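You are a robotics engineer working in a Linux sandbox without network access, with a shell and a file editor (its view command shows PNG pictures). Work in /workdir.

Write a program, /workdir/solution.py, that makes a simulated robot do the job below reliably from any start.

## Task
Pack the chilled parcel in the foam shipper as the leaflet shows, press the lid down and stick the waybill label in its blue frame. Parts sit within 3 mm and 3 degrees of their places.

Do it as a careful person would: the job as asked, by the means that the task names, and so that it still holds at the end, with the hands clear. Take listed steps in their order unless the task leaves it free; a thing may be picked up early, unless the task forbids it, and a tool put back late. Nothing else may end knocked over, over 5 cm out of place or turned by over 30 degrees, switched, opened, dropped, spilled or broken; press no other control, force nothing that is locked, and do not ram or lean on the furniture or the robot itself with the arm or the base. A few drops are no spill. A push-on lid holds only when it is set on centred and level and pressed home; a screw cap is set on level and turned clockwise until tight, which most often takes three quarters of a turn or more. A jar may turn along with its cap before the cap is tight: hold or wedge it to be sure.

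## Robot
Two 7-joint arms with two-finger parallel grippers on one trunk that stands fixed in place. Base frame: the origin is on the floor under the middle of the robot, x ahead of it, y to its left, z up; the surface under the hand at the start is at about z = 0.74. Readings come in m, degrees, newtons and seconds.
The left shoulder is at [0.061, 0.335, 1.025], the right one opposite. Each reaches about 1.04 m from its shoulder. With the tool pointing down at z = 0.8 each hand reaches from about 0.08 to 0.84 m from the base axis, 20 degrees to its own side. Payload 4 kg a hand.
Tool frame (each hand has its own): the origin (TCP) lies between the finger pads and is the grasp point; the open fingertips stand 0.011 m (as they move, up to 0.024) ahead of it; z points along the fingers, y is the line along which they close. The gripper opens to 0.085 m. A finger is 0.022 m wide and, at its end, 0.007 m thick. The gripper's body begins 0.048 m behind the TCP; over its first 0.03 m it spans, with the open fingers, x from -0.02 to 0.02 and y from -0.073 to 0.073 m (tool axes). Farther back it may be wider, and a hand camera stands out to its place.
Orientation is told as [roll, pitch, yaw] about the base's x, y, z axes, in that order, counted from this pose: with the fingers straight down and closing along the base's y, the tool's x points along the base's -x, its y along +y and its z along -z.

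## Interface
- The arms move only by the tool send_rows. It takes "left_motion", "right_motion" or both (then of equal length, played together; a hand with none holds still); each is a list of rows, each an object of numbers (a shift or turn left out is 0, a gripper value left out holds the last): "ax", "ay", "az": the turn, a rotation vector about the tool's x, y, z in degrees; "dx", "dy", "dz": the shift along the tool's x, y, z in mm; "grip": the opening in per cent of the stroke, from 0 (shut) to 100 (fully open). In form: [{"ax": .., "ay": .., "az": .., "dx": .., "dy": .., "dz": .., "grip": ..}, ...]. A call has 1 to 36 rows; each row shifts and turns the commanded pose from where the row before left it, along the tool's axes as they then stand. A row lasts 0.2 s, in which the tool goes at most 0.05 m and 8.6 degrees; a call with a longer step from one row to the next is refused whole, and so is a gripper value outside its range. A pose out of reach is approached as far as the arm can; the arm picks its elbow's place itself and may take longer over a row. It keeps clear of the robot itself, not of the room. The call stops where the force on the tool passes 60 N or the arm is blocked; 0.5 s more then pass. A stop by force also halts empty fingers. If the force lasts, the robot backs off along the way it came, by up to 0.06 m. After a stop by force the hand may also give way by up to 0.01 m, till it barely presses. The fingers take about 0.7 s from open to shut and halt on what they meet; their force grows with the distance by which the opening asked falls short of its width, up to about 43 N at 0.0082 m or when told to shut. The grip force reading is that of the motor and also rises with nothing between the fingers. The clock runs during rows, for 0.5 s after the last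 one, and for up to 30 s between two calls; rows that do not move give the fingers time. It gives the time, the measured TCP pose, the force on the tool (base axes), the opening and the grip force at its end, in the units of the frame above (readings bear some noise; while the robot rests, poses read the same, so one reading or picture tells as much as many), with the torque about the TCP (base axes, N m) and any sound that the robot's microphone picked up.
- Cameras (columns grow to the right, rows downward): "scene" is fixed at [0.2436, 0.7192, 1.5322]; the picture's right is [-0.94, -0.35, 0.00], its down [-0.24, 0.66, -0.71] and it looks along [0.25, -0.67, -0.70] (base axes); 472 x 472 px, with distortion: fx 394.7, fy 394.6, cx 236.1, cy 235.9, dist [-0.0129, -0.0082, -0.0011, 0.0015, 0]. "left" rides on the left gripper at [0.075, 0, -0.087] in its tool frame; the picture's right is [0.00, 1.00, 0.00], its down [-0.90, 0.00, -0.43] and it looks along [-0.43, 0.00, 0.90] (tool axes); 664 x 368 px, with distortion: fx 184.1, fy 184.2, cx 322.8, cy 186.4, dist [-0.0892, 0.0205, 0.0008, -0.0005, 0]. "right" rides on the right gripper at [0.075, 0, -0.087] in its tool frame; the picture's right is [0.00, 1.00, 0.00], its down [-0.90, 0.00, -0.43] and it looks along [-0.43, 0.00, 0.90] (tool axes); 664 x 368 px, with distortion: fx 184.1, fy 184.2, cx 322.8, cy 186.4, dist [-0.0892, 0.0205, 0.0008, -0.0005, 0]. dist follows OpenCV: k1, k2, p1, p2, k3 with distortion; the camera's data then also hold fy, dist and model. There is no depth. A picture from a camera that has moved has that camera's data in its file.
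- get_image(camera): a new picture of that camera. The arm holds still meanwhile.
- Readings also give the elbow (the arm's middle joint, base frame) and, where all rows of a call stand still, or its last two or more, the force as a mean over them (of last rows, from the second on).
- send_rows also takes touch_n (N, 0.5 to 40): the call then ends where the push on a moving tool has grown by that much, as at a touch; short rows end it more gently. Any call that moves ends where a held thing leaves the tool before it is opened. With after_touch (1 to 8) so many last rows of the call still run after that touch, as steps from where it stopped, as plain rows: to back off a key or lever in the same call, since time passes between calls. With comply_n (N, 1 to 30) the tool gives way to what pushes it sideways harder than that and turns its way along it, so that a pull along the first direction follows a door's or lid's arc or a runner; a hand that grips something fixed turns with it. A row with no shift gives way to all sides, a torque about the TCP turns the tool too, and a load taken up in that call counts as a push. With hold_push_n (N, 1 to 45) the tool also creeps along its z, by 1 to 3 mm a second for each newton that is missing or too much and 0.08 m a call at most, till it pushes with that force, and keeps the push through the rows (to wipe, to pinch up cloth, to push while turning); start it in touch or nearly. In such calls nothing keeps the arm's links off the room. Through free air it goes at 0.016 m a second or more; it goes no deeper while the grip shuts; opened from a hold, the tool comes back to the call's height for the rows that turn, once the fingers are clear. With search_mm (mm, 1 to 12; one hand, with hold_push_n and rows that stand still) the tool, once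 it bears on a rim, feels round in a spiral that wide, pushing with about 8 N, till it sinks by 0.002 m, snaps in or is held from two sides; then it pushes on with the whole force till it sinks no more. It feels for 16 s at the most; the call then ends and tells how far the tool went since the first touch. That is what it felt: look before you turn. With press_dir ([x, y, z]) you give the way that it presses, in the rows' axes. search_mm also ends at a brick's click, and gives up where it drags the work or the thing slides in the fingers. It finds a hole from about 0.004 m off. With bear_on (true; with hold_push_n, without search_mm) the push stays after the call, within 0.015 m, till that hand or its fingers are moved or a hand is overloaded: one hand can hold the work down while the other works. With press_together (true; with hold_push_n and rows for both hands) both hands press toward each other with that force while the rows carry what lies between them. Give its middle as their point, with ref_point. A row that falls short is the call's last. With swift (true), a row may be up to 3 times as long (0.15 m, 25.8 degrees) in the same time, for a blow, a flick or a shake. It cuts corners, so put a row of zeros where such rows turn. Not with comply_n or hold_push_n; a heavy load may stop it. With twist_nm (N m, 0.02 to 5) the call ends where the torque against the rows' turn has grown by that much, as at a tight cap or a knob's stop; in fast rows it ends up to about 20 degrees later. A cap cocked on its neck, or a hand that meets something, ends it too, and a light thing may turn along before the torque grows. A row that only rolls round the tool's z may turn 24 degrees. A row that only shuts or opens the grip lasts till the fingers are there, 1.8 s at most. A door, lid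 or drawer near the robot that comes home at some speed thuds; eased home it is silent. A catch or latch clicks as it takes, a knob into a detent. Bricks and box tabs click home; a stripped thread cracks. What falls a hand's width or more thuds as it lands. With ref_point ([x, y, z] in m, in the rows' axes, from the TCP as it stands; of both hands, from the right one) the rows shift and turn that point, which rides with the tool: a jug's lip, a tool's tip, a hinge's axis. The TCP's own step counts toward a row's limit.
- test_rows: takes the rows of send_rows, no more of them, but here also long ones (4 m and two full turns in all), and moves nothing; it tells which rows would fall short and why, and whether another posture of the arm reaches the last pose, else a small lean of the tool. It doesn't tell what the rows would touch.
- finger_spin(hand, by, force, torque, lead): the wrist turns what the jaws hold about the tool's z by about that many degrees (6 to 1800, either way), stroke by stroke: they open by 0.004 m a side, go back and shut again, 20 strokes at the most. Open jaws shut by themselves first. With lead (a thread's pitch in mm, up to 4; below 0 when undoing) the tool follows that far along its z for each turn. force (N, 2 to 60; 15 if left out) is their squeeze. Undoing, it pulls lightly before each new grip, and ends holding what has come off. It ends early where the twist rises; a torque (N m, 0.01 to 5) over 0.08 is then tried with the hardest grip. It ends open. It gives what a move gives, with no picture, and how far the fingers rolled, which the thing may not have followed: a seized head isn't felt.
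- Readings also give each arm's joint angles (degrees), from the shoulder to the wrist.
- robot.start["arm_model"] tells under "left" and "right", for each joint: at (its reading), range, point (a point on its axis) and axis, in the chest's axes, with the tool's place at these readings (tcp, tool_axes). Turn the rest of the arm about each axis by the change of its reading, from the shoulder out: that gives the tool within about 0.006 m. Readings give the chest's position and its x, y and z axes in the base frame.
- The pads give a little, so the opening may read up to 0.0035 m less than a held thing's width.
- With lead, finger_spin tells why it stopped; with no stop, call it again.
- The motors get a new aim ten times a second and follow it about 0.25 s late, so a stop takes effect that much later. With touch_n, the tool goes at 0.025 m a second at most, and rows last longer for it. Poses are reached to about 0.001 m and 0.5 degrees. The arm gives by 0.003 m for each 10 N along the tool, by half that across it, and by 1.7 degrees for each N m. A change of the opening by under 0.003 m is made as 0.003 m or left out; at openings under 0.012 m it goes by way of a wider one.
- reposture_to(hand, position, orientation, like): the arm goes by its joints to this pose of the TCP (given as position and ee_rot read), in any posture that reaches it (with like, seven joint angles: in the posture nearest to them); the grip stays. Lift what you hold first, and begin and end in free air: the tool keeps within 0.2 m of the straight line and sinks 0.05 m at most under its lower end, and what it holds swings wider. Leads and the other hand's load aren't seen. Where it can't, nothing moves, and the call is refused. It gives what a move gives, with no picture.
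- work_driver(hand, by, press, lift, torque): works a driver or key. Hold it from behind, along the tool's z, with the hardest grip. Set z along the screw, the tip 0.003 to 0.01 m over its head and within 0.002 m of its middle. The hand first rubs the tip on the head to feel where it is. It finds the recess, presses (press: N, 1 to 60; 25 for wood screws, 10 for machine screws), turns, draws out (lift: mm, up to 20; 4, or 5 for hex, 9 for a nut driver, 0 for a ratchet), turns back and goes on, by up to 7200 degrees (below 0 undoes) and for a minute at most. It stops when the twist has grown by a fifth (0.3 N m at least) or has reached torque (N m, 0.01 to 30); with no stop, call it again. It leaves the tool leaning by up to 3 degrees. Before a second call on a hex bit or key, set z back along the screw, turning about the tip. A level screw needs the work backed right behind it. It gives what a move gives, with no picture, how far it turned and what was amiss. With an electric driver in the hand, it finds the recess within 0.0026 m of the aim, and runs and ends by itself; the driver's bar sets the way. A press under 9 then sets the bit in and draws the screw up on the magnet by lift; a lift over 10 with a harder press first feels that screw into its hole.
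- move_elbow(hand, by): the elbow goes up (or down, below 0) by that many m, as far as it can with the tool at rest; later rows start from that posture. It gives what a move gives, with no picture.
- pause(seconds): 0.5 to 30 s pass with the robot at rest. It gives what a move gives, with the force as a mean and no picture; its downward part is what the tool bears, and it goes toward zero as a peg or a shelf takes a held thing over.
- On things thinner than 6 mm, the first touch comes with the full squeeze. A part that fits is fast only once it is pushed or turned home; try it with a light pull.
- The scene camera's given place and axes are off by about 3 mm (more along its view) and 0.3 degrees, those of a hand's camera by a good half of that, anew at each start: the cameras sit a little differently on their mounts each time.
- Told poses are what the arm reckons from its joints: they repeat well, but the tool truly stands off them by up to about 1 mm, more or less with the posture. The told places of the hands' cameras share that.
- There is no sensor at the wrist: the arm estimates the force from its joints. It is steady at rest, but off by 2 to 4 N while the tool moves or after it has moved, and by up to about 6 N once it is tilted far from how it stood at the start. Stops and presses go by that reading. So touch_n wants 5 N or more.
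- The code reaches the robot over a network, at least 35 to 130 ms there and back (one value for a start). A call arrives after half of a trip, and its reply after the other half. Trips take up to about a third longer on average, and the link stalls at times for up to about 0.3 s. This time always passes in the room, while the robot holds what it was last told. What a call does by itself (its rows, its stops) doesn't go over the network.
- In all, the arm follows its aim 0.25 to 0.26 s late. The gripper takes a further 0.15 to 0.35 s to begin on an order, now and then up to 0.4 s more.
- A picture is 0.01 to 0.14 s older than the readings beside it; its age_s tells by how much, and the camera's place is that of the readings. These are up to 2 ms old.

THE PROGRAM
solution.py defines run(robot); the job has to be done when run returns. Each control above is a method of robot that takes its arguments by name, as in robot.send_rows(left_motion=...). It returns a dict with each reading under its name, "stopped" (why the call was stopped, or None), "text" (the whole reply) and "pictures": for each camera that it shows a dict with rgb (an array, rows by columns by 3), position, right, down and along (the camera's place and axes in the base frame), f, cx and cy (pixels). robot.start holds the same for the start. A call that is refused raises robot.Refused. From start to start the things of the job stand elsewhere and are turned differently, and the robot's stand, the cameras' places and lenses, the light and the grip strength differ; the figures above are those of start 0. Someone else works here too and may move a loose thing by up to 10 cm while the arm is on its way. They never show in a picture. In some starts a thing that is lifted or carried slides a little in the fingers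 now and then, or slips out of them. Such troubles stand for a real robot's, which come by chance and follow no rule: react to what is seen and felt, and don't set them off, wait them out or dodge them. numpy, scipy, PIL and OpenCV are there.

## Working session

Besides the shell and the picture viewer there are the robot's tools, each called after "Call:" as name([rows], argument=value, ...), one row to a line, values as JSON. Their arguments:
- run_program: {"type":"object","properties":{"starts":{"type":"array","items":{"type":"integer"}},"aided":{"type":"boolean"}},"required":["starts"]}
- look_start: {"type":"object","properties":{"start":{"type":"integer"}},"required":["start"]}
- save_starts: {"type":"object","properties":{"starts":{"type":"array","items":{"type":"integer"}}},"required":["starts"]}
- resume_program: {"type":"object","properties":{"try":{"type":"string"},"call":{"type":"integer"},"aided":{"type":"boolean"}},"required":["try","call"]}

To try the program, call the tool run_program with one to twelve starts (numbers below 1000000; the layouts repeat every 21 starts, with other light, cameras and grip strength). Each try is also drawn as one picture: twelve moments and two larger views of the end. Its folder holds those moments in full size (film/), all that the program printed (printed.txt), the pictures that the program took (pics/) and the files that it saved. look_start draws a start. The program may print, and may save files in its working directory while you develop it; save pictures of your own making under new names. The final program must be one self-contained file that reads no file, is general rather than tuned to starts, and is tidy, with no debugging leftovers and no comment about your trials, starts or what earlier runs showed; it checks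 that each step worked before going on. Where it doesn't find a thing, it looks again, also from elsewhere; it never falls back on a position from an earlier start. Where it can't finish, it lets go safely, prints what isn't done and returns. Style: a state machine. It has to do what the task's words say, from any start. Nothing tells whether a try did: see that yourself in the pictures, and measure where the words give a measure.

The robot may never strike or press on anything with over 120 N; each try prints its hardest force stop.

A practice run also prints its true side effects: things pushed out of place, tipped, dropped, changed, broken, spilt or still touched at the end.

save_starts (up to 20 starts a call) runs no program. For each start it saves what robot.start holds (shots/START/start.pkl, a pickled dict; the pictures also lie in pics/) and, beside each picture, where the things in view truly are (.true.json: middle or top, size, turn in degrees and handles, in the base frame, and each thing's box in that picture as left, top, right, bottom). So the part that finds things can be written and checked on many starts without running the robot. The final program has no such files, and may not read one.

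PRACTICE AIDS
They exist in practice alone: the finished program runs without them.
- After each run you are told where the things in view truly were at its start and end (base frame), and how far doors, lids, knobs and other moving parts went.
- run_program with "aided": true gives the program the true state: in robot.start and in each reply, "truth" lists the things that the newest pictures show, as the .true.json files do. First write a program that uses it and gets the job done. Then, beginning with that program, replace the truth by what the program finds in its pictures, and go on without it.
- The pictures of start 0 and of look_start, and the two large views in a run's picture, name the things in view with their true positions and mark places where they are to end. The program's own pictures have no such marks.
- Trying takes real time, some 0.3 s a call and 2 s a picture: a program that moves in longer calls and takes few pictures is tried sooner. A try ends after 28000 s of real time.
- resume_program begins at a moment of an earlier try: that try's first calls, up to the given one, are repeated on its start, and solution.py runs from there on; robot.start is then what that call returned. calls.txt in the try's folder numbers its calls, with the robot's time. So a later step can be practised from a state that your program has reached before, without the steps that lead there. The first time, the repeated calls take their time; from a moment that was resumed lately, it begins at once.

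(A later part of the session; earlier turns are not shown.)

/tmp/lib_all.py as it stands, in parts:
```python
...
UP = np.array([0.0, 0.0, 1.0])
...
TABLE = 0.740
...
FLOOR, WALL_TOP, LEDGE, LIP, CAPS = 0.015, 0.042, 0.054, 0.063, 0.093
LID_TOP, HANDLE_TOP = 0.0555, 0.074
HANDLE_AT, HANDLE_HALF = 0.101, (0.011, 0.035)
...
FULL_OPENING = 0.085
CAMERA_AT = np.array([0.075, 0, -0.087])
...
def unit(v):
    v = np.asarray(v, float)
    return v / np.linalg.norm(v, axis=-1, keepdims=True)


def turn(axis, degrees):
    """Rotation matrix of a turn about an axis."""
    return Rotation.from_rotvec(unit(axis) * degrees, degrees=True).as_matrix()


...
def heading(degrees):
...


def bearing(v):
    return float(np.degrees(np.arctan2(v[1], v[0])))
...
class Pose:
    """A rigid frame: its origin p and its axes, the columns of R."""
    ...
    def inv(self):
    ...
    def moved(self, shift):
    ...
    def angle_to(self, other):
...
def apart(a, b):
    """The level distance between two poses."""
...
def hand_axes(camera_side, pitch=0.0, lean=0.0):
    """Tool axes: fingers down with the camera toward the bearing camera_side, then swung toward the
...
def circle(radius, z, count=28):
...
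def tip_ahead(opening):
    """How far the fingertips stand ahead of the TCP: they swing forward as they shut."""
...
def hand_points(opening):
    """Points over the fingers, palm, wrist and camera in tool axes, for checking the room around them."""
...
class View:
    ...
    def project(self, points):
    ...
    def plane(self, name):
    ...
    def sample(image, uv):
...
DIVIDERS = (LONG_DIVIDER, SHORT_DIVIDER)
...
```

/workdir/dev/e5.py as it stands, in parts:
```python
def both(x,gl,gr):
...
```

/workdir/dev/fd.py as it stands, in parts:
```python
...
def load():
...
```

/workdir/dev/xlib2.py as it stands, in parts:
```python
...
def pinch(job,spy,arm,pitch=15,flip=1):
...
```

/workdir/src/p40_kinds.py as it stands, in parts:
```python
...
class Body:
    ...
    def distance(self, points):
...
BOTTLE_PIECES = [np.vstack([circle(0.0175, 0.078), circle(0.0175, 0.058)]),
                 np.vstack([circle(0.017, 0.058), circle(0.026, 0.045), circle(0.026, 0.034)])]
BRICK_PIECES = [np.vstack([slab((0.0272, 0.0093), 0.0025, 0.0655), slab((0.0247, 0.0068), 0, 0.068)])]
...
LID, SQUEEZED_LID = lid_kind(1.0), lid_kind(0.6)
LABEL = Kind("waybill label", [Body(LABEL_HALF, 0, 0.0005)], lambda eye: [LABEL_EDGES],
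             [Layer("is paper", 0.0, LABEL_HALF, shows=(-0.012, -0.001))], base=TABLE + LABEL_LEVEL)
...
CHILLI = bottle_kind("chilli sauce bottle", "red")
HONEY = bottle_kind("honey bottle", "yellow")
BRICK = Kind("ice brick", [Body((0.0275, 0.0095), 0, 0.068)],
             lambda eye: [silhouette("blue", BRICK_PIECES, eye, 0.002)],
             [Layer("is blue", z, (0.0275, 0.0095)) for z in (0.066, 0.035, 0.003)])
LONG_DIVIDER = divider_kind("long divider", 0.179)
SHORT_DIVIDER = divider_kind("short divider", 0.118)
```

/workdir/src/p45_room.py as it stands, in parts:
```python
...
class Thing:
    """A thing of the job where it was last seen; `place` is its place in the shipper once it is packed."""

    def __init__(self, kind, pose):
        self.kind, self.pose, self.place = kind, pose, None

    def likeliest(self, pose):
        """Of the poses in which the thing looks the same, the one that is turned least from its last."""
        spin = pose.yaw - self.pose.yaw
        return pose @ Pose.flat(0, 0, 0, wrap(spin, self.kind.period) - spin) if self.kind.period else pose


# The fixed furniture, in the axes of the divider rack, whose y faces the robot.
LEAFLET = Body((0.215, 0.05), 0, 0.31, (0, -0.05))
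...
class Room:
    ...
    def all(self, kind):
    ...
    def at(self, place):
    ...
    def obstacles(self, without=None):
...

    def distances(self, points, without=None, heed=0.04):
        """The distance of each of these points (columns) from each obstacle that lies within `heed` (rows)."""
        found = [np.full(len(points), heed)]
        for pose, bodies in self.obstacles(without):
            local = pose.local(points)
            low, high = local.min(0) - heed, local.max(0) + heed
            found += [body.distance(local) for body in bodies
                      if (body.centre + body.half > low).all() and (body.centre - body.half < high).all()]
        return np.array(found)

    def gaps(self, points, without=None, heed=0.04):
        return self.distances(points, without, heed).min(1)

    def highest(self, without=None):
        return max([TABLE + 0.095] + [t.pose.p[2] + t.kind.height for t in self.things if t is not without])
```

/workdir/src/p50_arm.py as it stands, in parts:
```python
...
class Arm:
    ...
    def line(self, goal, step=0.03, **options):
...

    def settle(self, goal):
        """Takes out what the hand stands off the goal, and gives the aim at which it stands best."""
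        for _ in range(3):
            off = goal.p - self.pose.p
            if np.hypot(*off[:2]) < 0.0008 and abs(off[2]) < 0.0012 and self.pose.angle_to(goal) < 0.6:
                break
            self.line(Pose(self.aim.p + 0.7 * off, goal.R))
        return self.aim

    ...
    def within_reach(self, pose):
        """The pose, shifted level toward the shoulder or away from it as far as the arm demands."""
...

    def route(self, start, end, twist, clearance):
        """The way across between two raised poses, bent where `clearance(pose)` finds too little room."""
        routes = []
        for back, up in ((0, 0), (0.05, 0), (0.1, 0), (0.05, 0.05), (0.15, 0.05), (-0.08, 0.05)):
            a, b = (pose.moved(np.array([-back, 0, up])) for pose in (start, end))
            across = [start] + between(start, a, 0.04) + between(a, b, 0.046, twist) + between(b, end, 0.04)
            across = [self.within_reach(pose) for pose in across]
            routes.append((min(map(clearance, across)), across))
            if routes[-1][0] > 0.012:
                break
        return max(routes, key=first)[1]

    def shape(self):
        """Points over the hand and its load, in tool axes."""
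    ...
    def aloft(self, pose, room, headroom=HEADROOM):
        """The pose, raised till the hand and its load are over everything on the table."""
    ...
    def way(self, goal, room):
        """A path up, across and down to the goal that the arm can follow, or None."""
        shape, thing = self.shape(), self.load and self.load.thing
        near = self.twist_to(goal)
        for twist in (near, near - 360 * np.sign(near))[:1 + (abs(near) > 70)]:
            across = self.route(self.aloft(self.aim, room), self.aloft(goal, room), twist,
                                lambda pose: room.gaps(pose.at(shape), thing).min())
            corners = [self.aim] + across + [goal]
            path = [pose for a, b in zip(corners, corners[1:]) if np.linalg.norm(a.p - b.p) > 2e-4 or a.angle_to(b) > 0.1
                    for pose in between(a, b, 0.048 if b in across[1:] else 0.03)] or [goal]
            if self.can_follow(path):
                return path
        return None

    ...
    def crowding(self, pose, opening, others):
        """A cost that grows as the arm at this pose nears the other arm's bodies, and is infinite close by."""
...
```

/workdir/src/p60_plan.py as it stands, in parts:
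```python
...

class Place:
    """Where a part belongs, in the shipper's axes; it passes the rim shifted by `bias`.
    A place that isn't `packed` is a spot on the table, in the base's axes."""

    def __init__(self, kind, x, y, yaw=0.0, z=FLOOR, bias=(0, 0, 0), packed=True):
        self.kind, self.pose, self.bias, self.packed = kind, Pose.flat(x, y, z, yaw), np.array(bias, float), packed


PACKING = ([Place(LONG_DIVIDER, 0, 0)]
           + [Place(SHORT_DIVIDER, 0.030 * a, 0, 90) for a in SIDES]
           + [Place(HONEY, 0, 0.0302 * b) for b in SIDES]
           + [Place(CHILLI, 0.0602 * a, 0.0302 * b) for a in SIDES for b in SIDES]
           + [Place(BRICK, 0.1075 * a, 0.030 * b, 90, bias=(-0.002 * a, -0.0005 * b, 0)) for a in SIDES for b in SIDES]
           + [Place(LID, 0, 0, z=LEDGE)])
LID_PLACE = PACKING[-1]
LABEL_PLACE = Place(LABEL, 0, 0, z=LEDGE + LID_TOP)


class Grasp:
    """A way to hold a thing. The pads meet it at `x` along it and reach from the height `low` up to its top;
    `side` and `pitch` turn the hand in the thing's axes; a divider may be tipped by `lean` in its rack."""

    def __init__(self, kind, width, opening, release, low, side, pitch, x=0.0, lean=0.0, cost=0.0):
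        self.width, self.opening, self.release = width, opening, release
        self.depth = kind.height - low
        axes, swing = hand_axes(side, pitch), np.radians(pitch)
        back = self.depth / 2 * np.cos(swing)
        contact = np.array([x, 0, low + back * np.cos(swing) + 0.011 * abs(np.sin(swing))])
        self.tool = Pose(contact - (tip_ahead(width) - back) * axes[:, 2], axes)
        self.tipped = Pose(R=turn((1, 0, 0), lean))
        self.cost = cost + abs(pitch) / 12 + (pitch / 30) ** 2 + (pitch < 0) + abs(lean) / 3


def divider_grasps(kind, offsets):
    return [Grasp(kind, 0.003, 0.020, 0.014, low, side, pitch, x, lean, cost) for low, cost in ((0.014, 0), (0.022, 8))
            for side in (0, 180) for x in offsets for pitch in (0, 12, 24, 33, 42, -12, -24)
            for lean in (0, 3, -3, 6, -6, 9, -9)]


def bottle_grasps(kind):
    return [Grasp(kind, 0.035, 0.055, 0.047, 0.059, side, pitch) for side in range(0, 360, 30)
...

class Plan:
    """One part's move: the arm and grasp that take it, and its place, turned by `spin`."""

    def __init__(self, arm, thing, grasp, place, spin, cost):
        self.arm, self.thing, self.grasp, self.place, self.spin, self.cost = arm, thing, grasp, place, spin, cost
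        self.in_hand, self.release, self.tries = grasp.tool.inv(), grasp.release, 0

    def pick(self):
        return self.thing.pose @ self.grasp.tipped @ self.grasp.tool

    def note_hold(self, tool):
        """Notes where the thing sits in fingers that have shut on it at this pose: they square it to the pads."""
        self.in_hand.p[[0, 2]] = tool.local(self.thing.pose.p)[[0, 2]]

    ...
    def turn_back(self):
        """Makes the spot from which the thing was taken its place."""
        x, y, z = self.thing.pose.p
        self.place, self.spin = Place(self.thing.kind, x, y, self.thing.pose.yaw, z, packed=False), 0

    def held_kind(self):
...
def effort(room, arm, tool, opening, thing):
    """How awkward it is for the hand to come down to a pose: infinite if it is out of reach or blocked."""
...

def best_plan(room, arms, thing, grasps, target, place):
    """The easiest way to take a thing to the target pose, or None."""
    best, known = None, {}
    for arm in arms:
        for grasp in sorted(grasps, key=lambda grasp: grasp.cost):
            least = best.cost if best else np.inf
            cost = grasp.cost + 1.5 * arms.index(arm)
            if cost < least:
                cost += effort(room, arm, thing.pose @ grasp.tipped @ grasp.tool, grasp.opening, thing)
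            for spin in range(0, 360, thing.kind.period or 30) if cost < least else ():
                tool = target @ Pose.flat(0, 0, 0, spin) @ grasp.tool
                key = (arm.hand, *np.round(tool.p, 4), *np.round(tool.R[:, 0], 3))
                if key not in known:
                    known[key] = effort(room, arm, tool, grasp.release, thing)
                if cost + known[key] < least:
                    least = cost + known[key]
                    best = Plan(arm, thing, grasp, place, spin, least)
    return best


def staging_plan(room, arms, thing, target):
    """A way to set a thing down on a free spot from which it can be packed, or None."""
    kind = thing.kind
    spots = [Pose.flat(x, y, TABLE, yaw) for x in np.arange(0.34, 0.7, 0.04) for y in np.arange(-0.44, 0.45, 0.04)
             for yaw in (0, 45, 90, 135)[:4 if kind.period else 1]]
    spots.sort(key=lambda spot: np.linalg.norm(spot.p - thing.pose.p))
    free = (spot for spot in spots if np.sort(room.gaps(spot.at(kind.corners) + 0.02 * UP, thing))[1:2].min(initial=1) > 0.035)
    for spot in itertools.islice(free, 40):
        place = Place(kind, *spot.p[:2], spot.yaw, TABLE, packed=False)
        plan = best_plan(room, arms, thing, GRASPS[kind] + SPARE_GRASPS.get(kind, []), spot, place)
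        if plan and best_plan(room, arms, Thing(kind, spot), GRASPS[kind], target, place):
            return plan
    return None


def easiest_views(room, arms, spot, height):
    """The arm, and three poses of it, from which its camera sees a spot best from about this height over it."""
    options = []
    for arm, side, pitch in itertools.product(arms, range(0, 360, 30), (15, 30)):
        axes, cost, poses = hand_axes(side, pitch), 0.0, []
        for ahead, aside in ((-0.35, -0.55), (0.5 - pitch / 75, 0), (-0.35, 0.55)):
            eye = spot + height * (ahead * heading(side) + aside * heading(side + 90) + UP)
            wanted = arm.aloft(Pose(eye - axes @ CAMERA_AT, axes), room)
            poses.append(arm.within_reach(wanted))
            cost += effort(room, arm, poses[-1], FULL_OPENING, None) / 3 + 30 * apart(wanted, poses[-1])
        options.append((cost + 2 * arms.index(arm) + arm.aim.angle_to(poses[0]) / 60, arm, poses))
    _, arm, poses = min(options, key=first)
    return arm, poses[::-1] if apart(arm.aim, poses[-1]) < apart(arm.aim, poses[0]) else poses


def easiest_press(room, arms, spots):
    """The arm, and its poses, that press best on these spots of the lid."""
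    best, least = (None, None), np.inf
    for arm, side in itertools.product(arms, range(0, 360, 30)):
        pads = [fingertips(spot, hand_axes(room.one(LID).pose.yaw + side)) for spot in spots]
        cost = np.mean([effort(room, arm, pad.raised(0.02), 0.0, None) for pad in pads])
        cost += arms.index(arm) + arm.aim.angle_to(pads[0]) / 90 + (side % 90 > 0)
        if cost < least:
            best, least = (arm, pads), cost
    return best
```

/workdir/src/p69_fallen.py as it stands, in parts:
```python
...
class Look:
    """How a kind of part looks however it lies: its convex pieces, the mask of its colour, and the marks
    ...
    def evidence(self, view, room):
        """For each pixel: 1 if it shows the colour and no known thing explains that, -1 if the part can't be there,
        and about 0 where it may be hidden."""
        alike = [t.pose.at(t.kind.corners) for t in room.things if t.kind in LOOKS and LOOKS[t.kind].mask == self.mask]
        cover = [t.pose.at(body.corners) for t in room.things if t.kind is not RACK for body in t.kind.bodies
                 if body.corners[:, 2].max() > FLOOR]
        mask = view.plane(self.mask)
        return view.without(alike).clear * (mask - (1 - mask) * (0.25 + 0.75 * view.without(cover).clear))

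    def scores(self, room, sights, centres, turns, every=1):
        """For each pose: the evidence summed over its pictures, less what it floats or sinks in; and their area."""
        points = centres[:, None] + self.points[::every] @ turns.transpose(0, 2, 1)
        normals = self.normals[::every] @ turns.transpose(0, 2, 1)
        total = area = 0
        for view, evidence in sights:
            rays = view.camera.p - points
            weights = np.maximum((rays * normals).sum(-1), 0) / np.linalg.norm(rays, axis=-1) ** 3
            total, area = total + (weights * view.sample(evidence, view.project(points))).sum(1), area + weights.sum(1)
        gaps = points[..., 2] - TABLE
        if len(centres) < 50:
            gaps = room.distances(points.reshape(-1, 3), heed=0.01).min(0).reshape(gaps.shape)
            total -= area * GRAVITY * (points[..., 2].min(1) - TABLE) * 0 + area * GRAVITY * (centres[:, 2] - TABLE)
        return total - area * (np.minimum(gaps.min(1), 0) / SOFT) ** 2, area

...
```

```bash
cd /workdir && git init -q 2>/dev/null; python3 - <<'E'
def sub(p,*pairs):
    s=open(p).read()
    for a,b in pairs:
        assert s.count(a)==1,(p,a[:60],s.count(a))
        s=s.replace(a,b)
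    open(p,'w').write(s)
def cut(p,a,b,new):
    s=open(p).read(); i=s.index(a); j=s.index(b,i) if b else len(s)
    open(p,'w').write(s[:i]+new+s[j:])
open('dev/ed.py','w').write('''def sub(p,*pairs):
    p='/workdir/'+p; s=open(p).read()
    for a,b in pairs:
        assert s.count(a)==1,(p,a[:60],s.count(a))
        s=s.replace(a,b)
    open(p,'w').write(s)
def cut(p,a,b,new):
    p='/workdir/'+p; s=open(p).read(); i=s.index(a); j=s.index(b,i) if b else len(s)
    open(p,'w').write(s[:i]+new+s[j:])
''')
cut('src/p45_room.py',"    def distances(",None,'''    def gaps(self, points, without=None, heed=0.04):
        """The distances of these points from each obstacle that lies within `heed` of them."""
        gaps = [heed]
        for pose, bodies in self.obstacles(without):
            local = pose.local(points)
            low, high = local.min(0) - heed, local.max(0) + heed
            gaps += [body.distance(local).min() for body in bodies
                     if (body.centre + body.half > low).all() and (body.centre - body.half < high).all()]
        return np.array(gaps)

    def highest(self, without=None):
        return max([TABLE + 0.095] + [thing.corners()[:, 2].max() for thing in self.things if thing is not without])
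''')
sub('src/p45_room.py',('''    """A thing of the job where it was last seen; `place` is its place in the shipper once it is packed."""

    def __init__(self, kind, pose):
        self.kind, self.pose, self.place = kind, pose, None
''','''    """A thing of the job where it was last seen; `place` is its place in the shipper once it is packed.
    It is `fallen` if it doesn't stand on the table or in the rack."""

    def __init__(self, kind, pose):
        self.kind, self.pose, self.place, self.fallen = kind, pose, None, False

    def corners(self):
        return self.pose.at(self.kind.corners)

    def middle(self):
        return self.pose.at(UP * self.kind.height / 2)
'''))
sub('src/p50_arm.py',('''    def route(self, start, end, twist, clearance):
        """The way across between two raised poses, bent where `clearance(pose)` finds too little room."""
        routes = []
''','''    def route(self, goal, twist, room):
        """The way across over everything on the table, bent where there is too little room."""
        start, end, routes = self.aloft(self.aim, room), self.aloft(goal, room), []
'''),('''            across = [self.within_reach(pose) for pose in across]
            routes.append((min(map(clearance, across)), across))
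''','''            across = [self.within_reach(self.aloft(pose, room)) for pose in across]
            routes.append((min(room.gaps(pose.at(self.shape()), self.load and self.load.thing).min() for pose in across), across))
'''),('''        shape, thing = self.shape(), self.load and self.load.thing
''',''),('''            across = self.route(self.aloft(self.aim, room), self.aloft(goal, room), twist,
                                lambda pose: room.gaps(pose.at(shape), thing).min())
''','''            across = self.route(goal, twist, room)
'''),('''    def settle(self''','''    def back_off(self, distance, step=0.01):
        self.line(self.aim.moved(-distance * self.aim.R[:, 2]), step)

    def settle(self'''))
cut('src/p60_plan.py',"class Place:","class Plan:",'''class Place:
    """Where a part belongs, in the shipper's axes; it passes the rim shifted by `bias`.
    A place that isn't `packed` is a spot elsewhere, in the base's axes."""

    def __init__(self, kind, pose, bias=(0, 0, 0), packed=True):
        self.kind, self.pose, self.bias, self.packed = kind, pose, np.array(bias, float), packed


PACKING = ([Place(LONG_DIVIDER, Pose.flat(0, 0, FLOOR, 0))]
           + [Place(SHORT_DIVIDER, Pose.flat(0.030 * a, 0, FLOOR, 90)) for a in SIDES]
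           + [Place(HONEY, Pose.flat(0, 0.0302 * b, FLOOR, 0)) for b in SIDES]
           + [Place(CHILLI, Pose.flat(0.0602 * a, 0.0302 * b, FLOOR, 0)) for a in SIDES for b in SIDES]
           + [Place(BRICK, Pose.flat(0.1075 * a, 0.030 * b, FLOOR, 90), (-0.002 * a, -0.0005 * b, 0))
              for a in SIDES for b in SIDES]
           + [Place(LID, Pose.flat(0, 0, LEDGE, 0))])
LID_PLACE = PACKING[-1]
LABEL_PLACE = Place(LABEL, Pose.flat(0, 0, LEDGE + LID_TOP, 0))


class Grasp:
    """A way to hold a thing across its `width`: `tool` is the hand's pose in the thing's axes, once the fingers have
    `tipped` it square to the pads. They come over it by `depth` at their `opening`, and let go to `release`."""

    def __init__(self, tool, width, opening, release, depth, cost, tipped):
        self.tool, self.width, self.opening, self.release = tool, width, opening, release
        self.depth, self.cost, self.tipped = depth, cost, tipped


def top_grasp(kind, width, opening, release, low, side, pitch, x=0.0, lean=0.0, cost=0.0):
    """The pads meet the thing at `x` along it and reach from the height `low` up to its top; `side` and `pitch`
    turn the hand in the thing's axes; a divider may be tipped by `lean` in its rack."""
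    axes, swing, depth = hand_axes(side, pitch), np.radians(pitch), kind.height - low
    back = depth / 2 * np.cos(swing)
    contact = np.array([x, 0, low + back * np.cos(swing) + 0.011 * abs(np.sin(swing))])
    cost += abs(pitch) / 12 + (pitch / 30) ** 2 + (pitch < 0) + abs(lean) / 3
    return Grasp(Pose(contact - (tip_ahead(width) - back) * axes[:, 2], axes), width, opening, release, depth, cost,
                 Pose(R=turn((1, 0, 0), lean)))


def divider_grasps(kind, offsets):
    return [top_grasp(kind, 0.003, 0.020, 0.014, low, side, pitch, x, lean, cost)
            for low, cost in ((0.014, 0), (0.022, 8)) for side in (0, 180) for x in offsets
            for pitch in (0, 12, 24, 33, 42, -12, -24) for lean in (0, 3, -3, 6, -6, 9, -9)]


def bottle_grasps(kind):
    return [top_grasp(kind, 0.035, 0.055, 0.047, 0.059, side, pitch) for side in range(0, 360, 30)
            for pitch in (0, 12, 24, 36, -15, -30)]


PITCHES = (0, 10, 20, 30, 40, -10, -20, -30)
GRASPS = {
    LONG_DIVIDER: divider_grasps(LONG_DIVIDER, (0.0,)),
    SHORT_DIVIDER: divider_grasps(SHORT_DIVIDER, (-0.030, -0.021, 0.021, 0.030)),
    CHILLI: bottle_grasps(CHILLI),
    HONEY: bottle_grasps(HONEY),
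    BRICK: [top_grasp(BRICK, 0.019, 0.036, 0.026, 0.0495, side, pitch) for side in (0, 180) for pitch in PITCHES],
    LID: [top_grasp(LID, 0.041, FULL_OPENING, FULL_OPENING, LID_TOP + 0.001, side, pitch, x) for side in (0, 180)
          for x in (-HANDLE_AT, HANDLE_AT) for pitch in PITCHES],
}
# Grasps that only serve to set a thing down nearer by.
SPARE_GRASPS = {BRICK: [top_grasp(BRICK, 0.055, 0.075, 0.07, 0.04, side, pitch) for side in (90, 270) for pitch in PITCHES]}


''')
sub('src/p60_plan.py',('''    """One part's move: the arm and grasp that take it, and its place, turned by `spin`."""
''','''    """One part's move: the arm and grasp that take it, and its place, turned by `spin`.
    A plan with a `sequel` ends where the other hand takes the part over."""
'''),('''grasp.tool.inv(), grasp.release, 0
''','''grasp.tool.inv(), grasp.release, 0
        self.sequel = None
'''),('''    def note_hold(self''','''    def before(self, room_to_spare):
        """The hand's pose before it comes over the thing."""
        pick = self.pick()
        return pick.moved((-pick.R[:, 2] if self.thing.fallen else UP) * (self.grasp.depth + room_to_spare))

    def note_hold(self'''),('''        x, y, z = self.thing.pose.p
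        self.place, self.spin = Place(self.thing.kind, x, y, self.thing.pose.yaw, z, packed=False), 0
''','''        self.place, self.spin, self.sequel = Place(self.thing.kind, self.thing.pose, packed=False), 0, None
'''),("Place(kind, *spot.p[:2], spot.yaw, TABLE, packed=False)","Place(kind, spot, packed=False)"))
cut('src/p60_plan.py',"def easiest_views(","def easiest_press(",'''def viewpoint(room, arm, spot, offset, side):
    """The hand's pose at which its camera, about at this offset from a spot, sees it clear of the fingers."""
    eye = spot + offset
    for _ in range(2):
        axes = hand_axes(side, 8 + np.degrees(np.arctan2((spot - eye) @ heading(side), (eye - spot)[2])))
        pose = arm.within_reach(arm.aloft(Pose(eye - axes @ CAMERA_AT, axes), room))
        eye = pose.at(CAMERA_AT)
    return pose


def easiest_views(room, arms, spot, height):
    """The arm, and three poses of it, from which its camera sees a spot best from about this height over it."""
    options = []
    for arm, side in itertools.product(arms, range(0, 360, 30)):
        offsets = height * np.array([(-0.3, -0.55, 1), (0.35, 0, 1), (-0.3, 0.55, 1)]) @ turn(UP, side).T
        poses = [viewpoint(room, arm, spot, offset, side) for offset in offsets]
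        cost = sum(effort(room, arm, pose, FULL_OPENING, None) / 3 + 30 * np.linalg.norm(pose.at(CAMERA_AT) - spot - offset)
                   for pose, offset in zip(poses, offsets))
        options.append((cost + 2 * arms.index(arm) + arm.aim.angle_to(poses[0]) / 60, arm, poses))
    _, arm, poses = min(options, key=first)
    return arm, poses[::-1] if apart(arm.aim, poses[-1]) < apart(arm.aim, poses[0]) else poses


''')
cut('src/p69_fallen.py',"    def scores(",None,'''    def scores(self, sights, centres, turns, every):
        """For each pose: the evidence summed over its pictures, and their area."""
        points = centres[:, None] + self.points[::every] @ turns.transpose(0, 2, 1)
        normals = self.normals[::every] @ turns.transpose(0, 2, 1)
        total = area = 0
        for view, evidence in sights:
            rays = view.camera.p - points
            weights = np.maximum((rays * normals).sum(-1), 0) / np.linalg.norm(rays, axis=-1) ** 3
            total = total + (weights * view.sample(evidence, view.project(points))).sum(1)
            area = area + (weights * view.sample(view.clear, view.project(points))).sum(1)
        return total - area * (np.minimum(points[..., 2].min(1) - TABLE, 0) / 0.01) ** 2, area

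    def find(self, views, room, area):
        """The pose of such a part in the area, other than the known ones; or None."""
        rng, maps = np.random.default_rng(0), [self.evidence(view, room) for view in views]
        grid = np.mgrid[area[0]:area[1]:0.008, area[2]:area[3]:0.008, TABLE:TABLE + 0.11:10j].reshape(3, -1).T
        votes = np.array([view.sample(cv2.GaussianBlur(np.maximum(image, 0), (0, 0), 4), view.project(grid.reshape(-1, 10, 3)))
                          for view, image in zip(views, maps)])
        votes = (votes.sum(0) - votes.max(0)).ravel() ** 3 + 1e-12
        centres, turns = grid[rng.choice(len(grid), 1500, p=votes / votes.sum())], Rotation.random(1500, rng).as_matrix()
        for keep, step, blur, every in self.ROUNDS:
            sights = [(view, cv2.GaussianBlur(image, (0, 0), blur)) for view, image in zip(views, maps)]
            best = self.scores(sights, centres, turns, every)[0]
            order = np.argsort(-best)[:keep]
            centres, turns, best = centres[order], turns[order], best[order]
            for _ in range(60):
                steps = step * rng.normal(size=(keep, 6)) * (rng.random((keep, 6)) < 0.5)
                tried = centres + steps[:, :3], turns @ Rotation.from_rotvec(steps[:, 3:] / self.levers).as_matrix()
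                score = self.scores(sights, *tried, every)[0]
                better = score > best
                centres[better], turns[better], best[better] = tried[0][better], tried[1][better], score[better]
        k = np.argmax(best)
        self.score = best[k] / (self.scores(sights, centres, turns, 1)[1][k] + 1e-9)
        if self.score < 0.15:
            return None
        ways = [Pose(centres[k], turns[k] @ turn((1, 0, 0), flip)) for flip in (0, 180)[:2 if self.kind.period else 1]]
        return self.at_rest(min(ways, key=lambda way: self.marks_brightness(way, views) - 20 * way.R[2, 2]) @ Pose(-self.middle))

    def marks_brightness(self, middle, views):
        values = []
        for view in views:
            marks = self.marks[self.marks[:, 1] * middle.local(view.camera.p)[1] >= 0]
            values.append(view.sample(view.plane(self.plane), view.project(middle.at(marks))).mean())
        return np.mean(values)

    def at_rest(self, pose):
        """The pose, laid flat on the table if it nearly is. A bottle is turned so that its y is level."""
        R, middle = pose.R, pose.at(self.middle)
        if not self.kind.period:
            R = R @ turn(UP, bearing(R[2]))
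        up = np.round(R[2])
        flat = Pose(R=R @ Rotation.align_vectors([unit(R[2])], [unit(up)])[0].as_matrix())
        heights = flat.at(self.kind.corners - self.middle)[:, 2]
        if np.linalg.norm(R[2] - up) < 0.15 and middle[2] + heights.min() < TABLE + 0.005:
            R, middle[2] = flat.R, TABLE - heights.min()
        return Pose(middle, R) @ Pose(-self.middle)


def card_look(kind, slots, bottom):
    return Look(kind, [kind.corners], "is card", "brown", [(x, 0, bottom + z) for x in slots for z in np.arange(0.002, 0.02, 0.002)])


WHOLE_BOTTLE = [BOTTLE_PIECES[0], np.vstack([BOTTLE_PIECES[1], circle(0.026, 0)])]
LOOKS = {
    CHILLI: Look(CHILLI, WHOLE_BOTTLE, "is red", "red", circle(0.026, 0.022)),
    HONEY: Look(HONEY, WHOLE_BOTTLE, "is yellow", "yellow", circle(0.026, 0.022)),
    BRICK: Look(BRICK, BRICK_PIECES, "is ice", "blue",
                np.mgrid[-0.012:0.012:7j, -0.0095:0.0095:2j, 0.044:0.056:5j].reshape(3, -1).T),
    LONG_DIVIDER: card_look(LONG_DIVIDER, (-0.030, 0.030), 0.022),
    SHORT_DIVIDER: card_look(SHORT_DIVIDER, (0.0,), 0.0),
}


# ---------------------------------------------------------------- taking up what has fallen

def card_holds(stations):
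    xs = sorted({side * x for x in stations for side in SIDES})
    return [((0, 1, 0), 0.003, [(x, 0, 0.026) for x in xs]), ((0, 0, 1), 0.044, [(x, 0, 0.022) for x in xs])]


# The lines across which a part can be pinched, each with its width there and the spots to pinch.
BOTTLE_HOLDS = [(heading(side), 0.052, [(0, 0, 0.015), (0, 0, 0.028)]) for side in range(0, 180, 30)]
HOLDS = {
    CHILLI: BOTTLE_HOLDS,
    HONEY: BOTTLE_HOLDS,
    BRICK: [((1, 0, 0), 0.055, [(0, 0, 0.012), (0, 0, 0.022)]),
            ((0, 1, 0), 0.019, [(x, 0, 0.014) for x in (-0.014, 0, 0.014)])],
    LONG_DIVIDER: card_holds((0, 0.05, 0.066, 0.078)),
    SHORT_DIVIDER: card_holds((0.015, 0.032, 0.047)),
}


def pinches(thing):
    """Grasps of a fallen part. The fingers come from as straight above as the line across it allows, pitched about
    that line and leaning from it, and reach past it by their bite."""
    down = -thing.pose.R[2]
    for across, width, spots in HOLDS[thing.kind]:
        leans = (0, 14, -14, 26, -26) if thing.kind in DIVIDERS else (0,)
        for y, spot, lean, pitch, bite in itertools.product(np.outer(SIDES, across), spots, leans, (0, 20, -20, 40, -40),
                                                            (0.012, 0.006, 0.002)):
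            if abs(down @ y) > 0.92:
                break
            z = unit(down - (down @ y) * y)
            axes = np.column_stack([np.cross(y, z), y, z])
            reach = bite + width / 2 * abs(np.sin(np.radians(lean))) - 0.011 * abs(np.sin(np.radians(pitch)))
            tool = Pose(spot, axes) @ Pose(reach * UP, turn((0, 1, 0), pitch)) @ Pose(-tip_ahead(width) * UP)
            askew = Pose(spot, turn(axes[:, 0], lean)) @ Pose(-np.array(spot))
            tool, tipped = (tool, askew) if width < 0.01 else (askew @ tool, Pose())
            cost = 300 * (0.012 - bite) + (pitch / 20) ** 2 + (lean / 10) ** 2 + 30 * np.linalg.norm(spot[0])
            yield Grasp(tool, width, width + 0.017, width + 0.011, 0.04, cost, tipped)


def hands_apart(held, taken):
    """The least gap between a hand that has a part in one grasp and a hand that comes to take it in another."""
    holder = held.tool.at(np.vstack([hand_points(held.release) - back * UP for back in (0, 0.01)]))
    taker = taken.tool.at(np.vstack([hand_points(taken.opening) - back * UP for back in (0, 0.01, 0.03)]))
    return spatial.distance.cdist(holder, taker).min()


def meeting(room, giving, taking):
    """The part's pose in which one plan's hand best passes it to the other's, and the effort of both."""
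    plans, thing = (giving, taking), giving.thing
    square = Rotation.align_vectors([(0.2, -0.7 * plan.arm.kinematics.outward, -0.7) for plan in plans],
                                    [plan.grasp.tool.R[:, 2] for plan in plans])[0]
    options = []
    for x, *angles in itertools.product((0.46, 0.56), (0, 25, -25), (0, -25, -50, 25), (0, 30, -30)):
        pose = Pose((x, 0, 0.96), (Rotation.from_euler("xyz", angles, degrees=True) * square).as_matrix())
        pose = pose @ Pose(-UP * thing.kind.height / 2)
        options.append((sum(effort(room, plan.arm, pose @ plan.grasp.tool, plan.grasp.opening, thing) for plan in plans), pose))
    for cost, pose in sorted(options, key=first)[:6]:
        body = giving.arm.body(pose @ giving.grasp.tool, giving.release)
        if np.isfinite(cost + taking.arm.crowding((pose @ taking.grasp.tool) @ Pose(-0.09 * UP), taking.grasp.opening, [body])):
            return cost, pose
    return np.inf, None


def rescue_plan(room, arms, thing, target, place):
    """The easiest way to pack a fallen part: in the grasp that takes it up, or else with the other hand. Or None."""
    grasps = [grasp for grasp in pinches(thing)
              if room.gaps((thing.pose @ grasp.tipped @ grasp.tool).at(hand_points(grasp.width)), thing, 0.001).min() > -0.001]
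    direct = best_plan(room, arms, thing, GRASPS[thing.kind] + grasps, target, place)
    if direct or len(arms) < 2:
        return direct
    picks = [Plan(arm, thing, grasp, None, 0, grasp.cost + effort(room, arm, thing.pose @ grasp.tipped @ grasp.tool, grasp.opening, thing))
             for arm in arms for grasp in grasps]
    puts = [plan for arm in arms for grasp in GRASPS[thing.kind] if not grasp.tipped.tilt
            for plan in [best_put(room, arm, thing, grasp, target, place)] if np.isfinite(plan.cost)]
    pairs = sorted(((pick.cost + put.cost, pick, put) for pick in picks for put in puts
                    if np.isfinite(pick.cost) and pick.arm is not put.arm), key=first)
    options = []
    for cost, pick, put in itertools.islice((pair for pair in pairs if hands_apart(pair[1].grasp, pair[2].grasp) > 0.015), 24):
        extra, pose = meeting(room, pick, put)
        options.append((cost + extra, pick, put, pose))
    cost, pick, put, pose = min(options, key=first, default=(np.inf, None, None, None))
    if not np.isfinite(cost):
        return None
    pick.place, pick.sequel = Place(thing.kind, pose, packed=False), put
    return pick
''')
sub('src/p69_fallen.py',("alike = [t.pose.at(t.kind.corners) for t","alike = [t.corners() for t"))
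cut('src/p60_plan.py',"def best_plan(","def staging_plan(",'''def best_put(room, arm, thing, grasp, target, place):
    """The plan that sets a thing in this grasp down at the target pose with the least effort."""
    cost, spin = min((effort(room, arm, target @ Pose.flat(0, 0, 0, spin) @ grasp.tool, grasp.release, thing), spin)
                     for spin in range(0, 360, thing.kind.period or 30))
    return Plan(arm, thing, grasp, place, spin, grasp.cost + cost)


def best_plan(room, arms, thing, grasps, target, place):
    """The easiest way to take a thing to the target pose, or None."""
    best, least = None, np.inf
    for arm, grasp in itertools.product(arms, sorted(grasps, key=lambda grasp: grasp.cost)):
        cost = 1.5 * arms.index(arm)
        if cost + grasp.cost < least:
            cost += effort(room, arm, thing.pose @ grasp.tipped @ grasp.tool, grasp.opening, thing)
        if cost + grasp.cost < least:
            plan = best_put(room, arm, thing, grasp, target, place)
            if cost + plan.cost < least:
                best, least = plan, cost + plan.cost
    return best


''')
E
cd dev; python3 t28.py div 2>&1 | tail -3; cat t5.py | head -40
```

```text
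    pose,sc=LOOKS[K].find(c['views'],room,around(Pose(c['spot']),0.35 if i==7 else 0.18))
    ^^^^^^^
TypeError: cannot unpack non-iterable Pose object
from off import *
class FakeRobot:
    Refused=Exception
    def __init__(s,n): s.start=pickle.load(open(f'/workdir/shots/{n}/start.pkl','rb'))
def true_room(s):
    room=Room(); tr=start_truth(s)
    for t in tr:
        k=dict(KINDS,**{'long divider':LONG_DIVIDER,'short divider':SHORT_DIVIDER}).get(t['name'])
        if k:
            p=tpose(t)
            if k is LABEL:
                if p.R[0,0]<0: p=p@Pose.flat(0,0,0,180)
                room.dispenser=p
            if not k.period: p=Pose(p.p)
            room.things.append(Thing(k,p))
        if k is LONG_DIVIDER: room.things.append(Thing(RACK,Pose.flat(p.p[0]-0.026,p.p[1],TABLE,90)))
    return room
if __name__=='__main__':
  for s in range(20):
    link=Link(FakeRobot(s)); arms=[Arm(link,h) for h in HANDS]; room=true_room(s); sh=room.one(SHIPPER); o=[]; t0=time.time()
    for place in PACKING:
        cands=sorted([t for t in room.all(place.kind) if not t.place],key=lambda t:np.linalg.norm(t.pose.p-sh.pose.p))
        if not cands: o.append('?'); continue
        for t in cands:
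            plan=best_plan(room,arms,t,GRASPS[t.kind],sh.pose@place.pose,place)
            if plan: break
        if plan:
            g=plan.grasp; pitch=np.degrees(np.arcsin(g.tool.R[2,0]))
            o.append('%s%s%d%s:%.0f'%(place.kind.name[0],plan.arm.hand[0].upper(),round(pitch),'/%d'%round(g.tipped.tilt) if g.tipped.tilt>1 else '',plan.cost))
            arms.sort(key=lambda a:a is not plan.arm)
        else: t=cands[0]; o.append(place.kind.name[0]+'XXX')
        t.pose=sh.pose@place.pose; t.place=place
    print(s,'%.1fs'%(time.time()-t0),' '.join(o))
```

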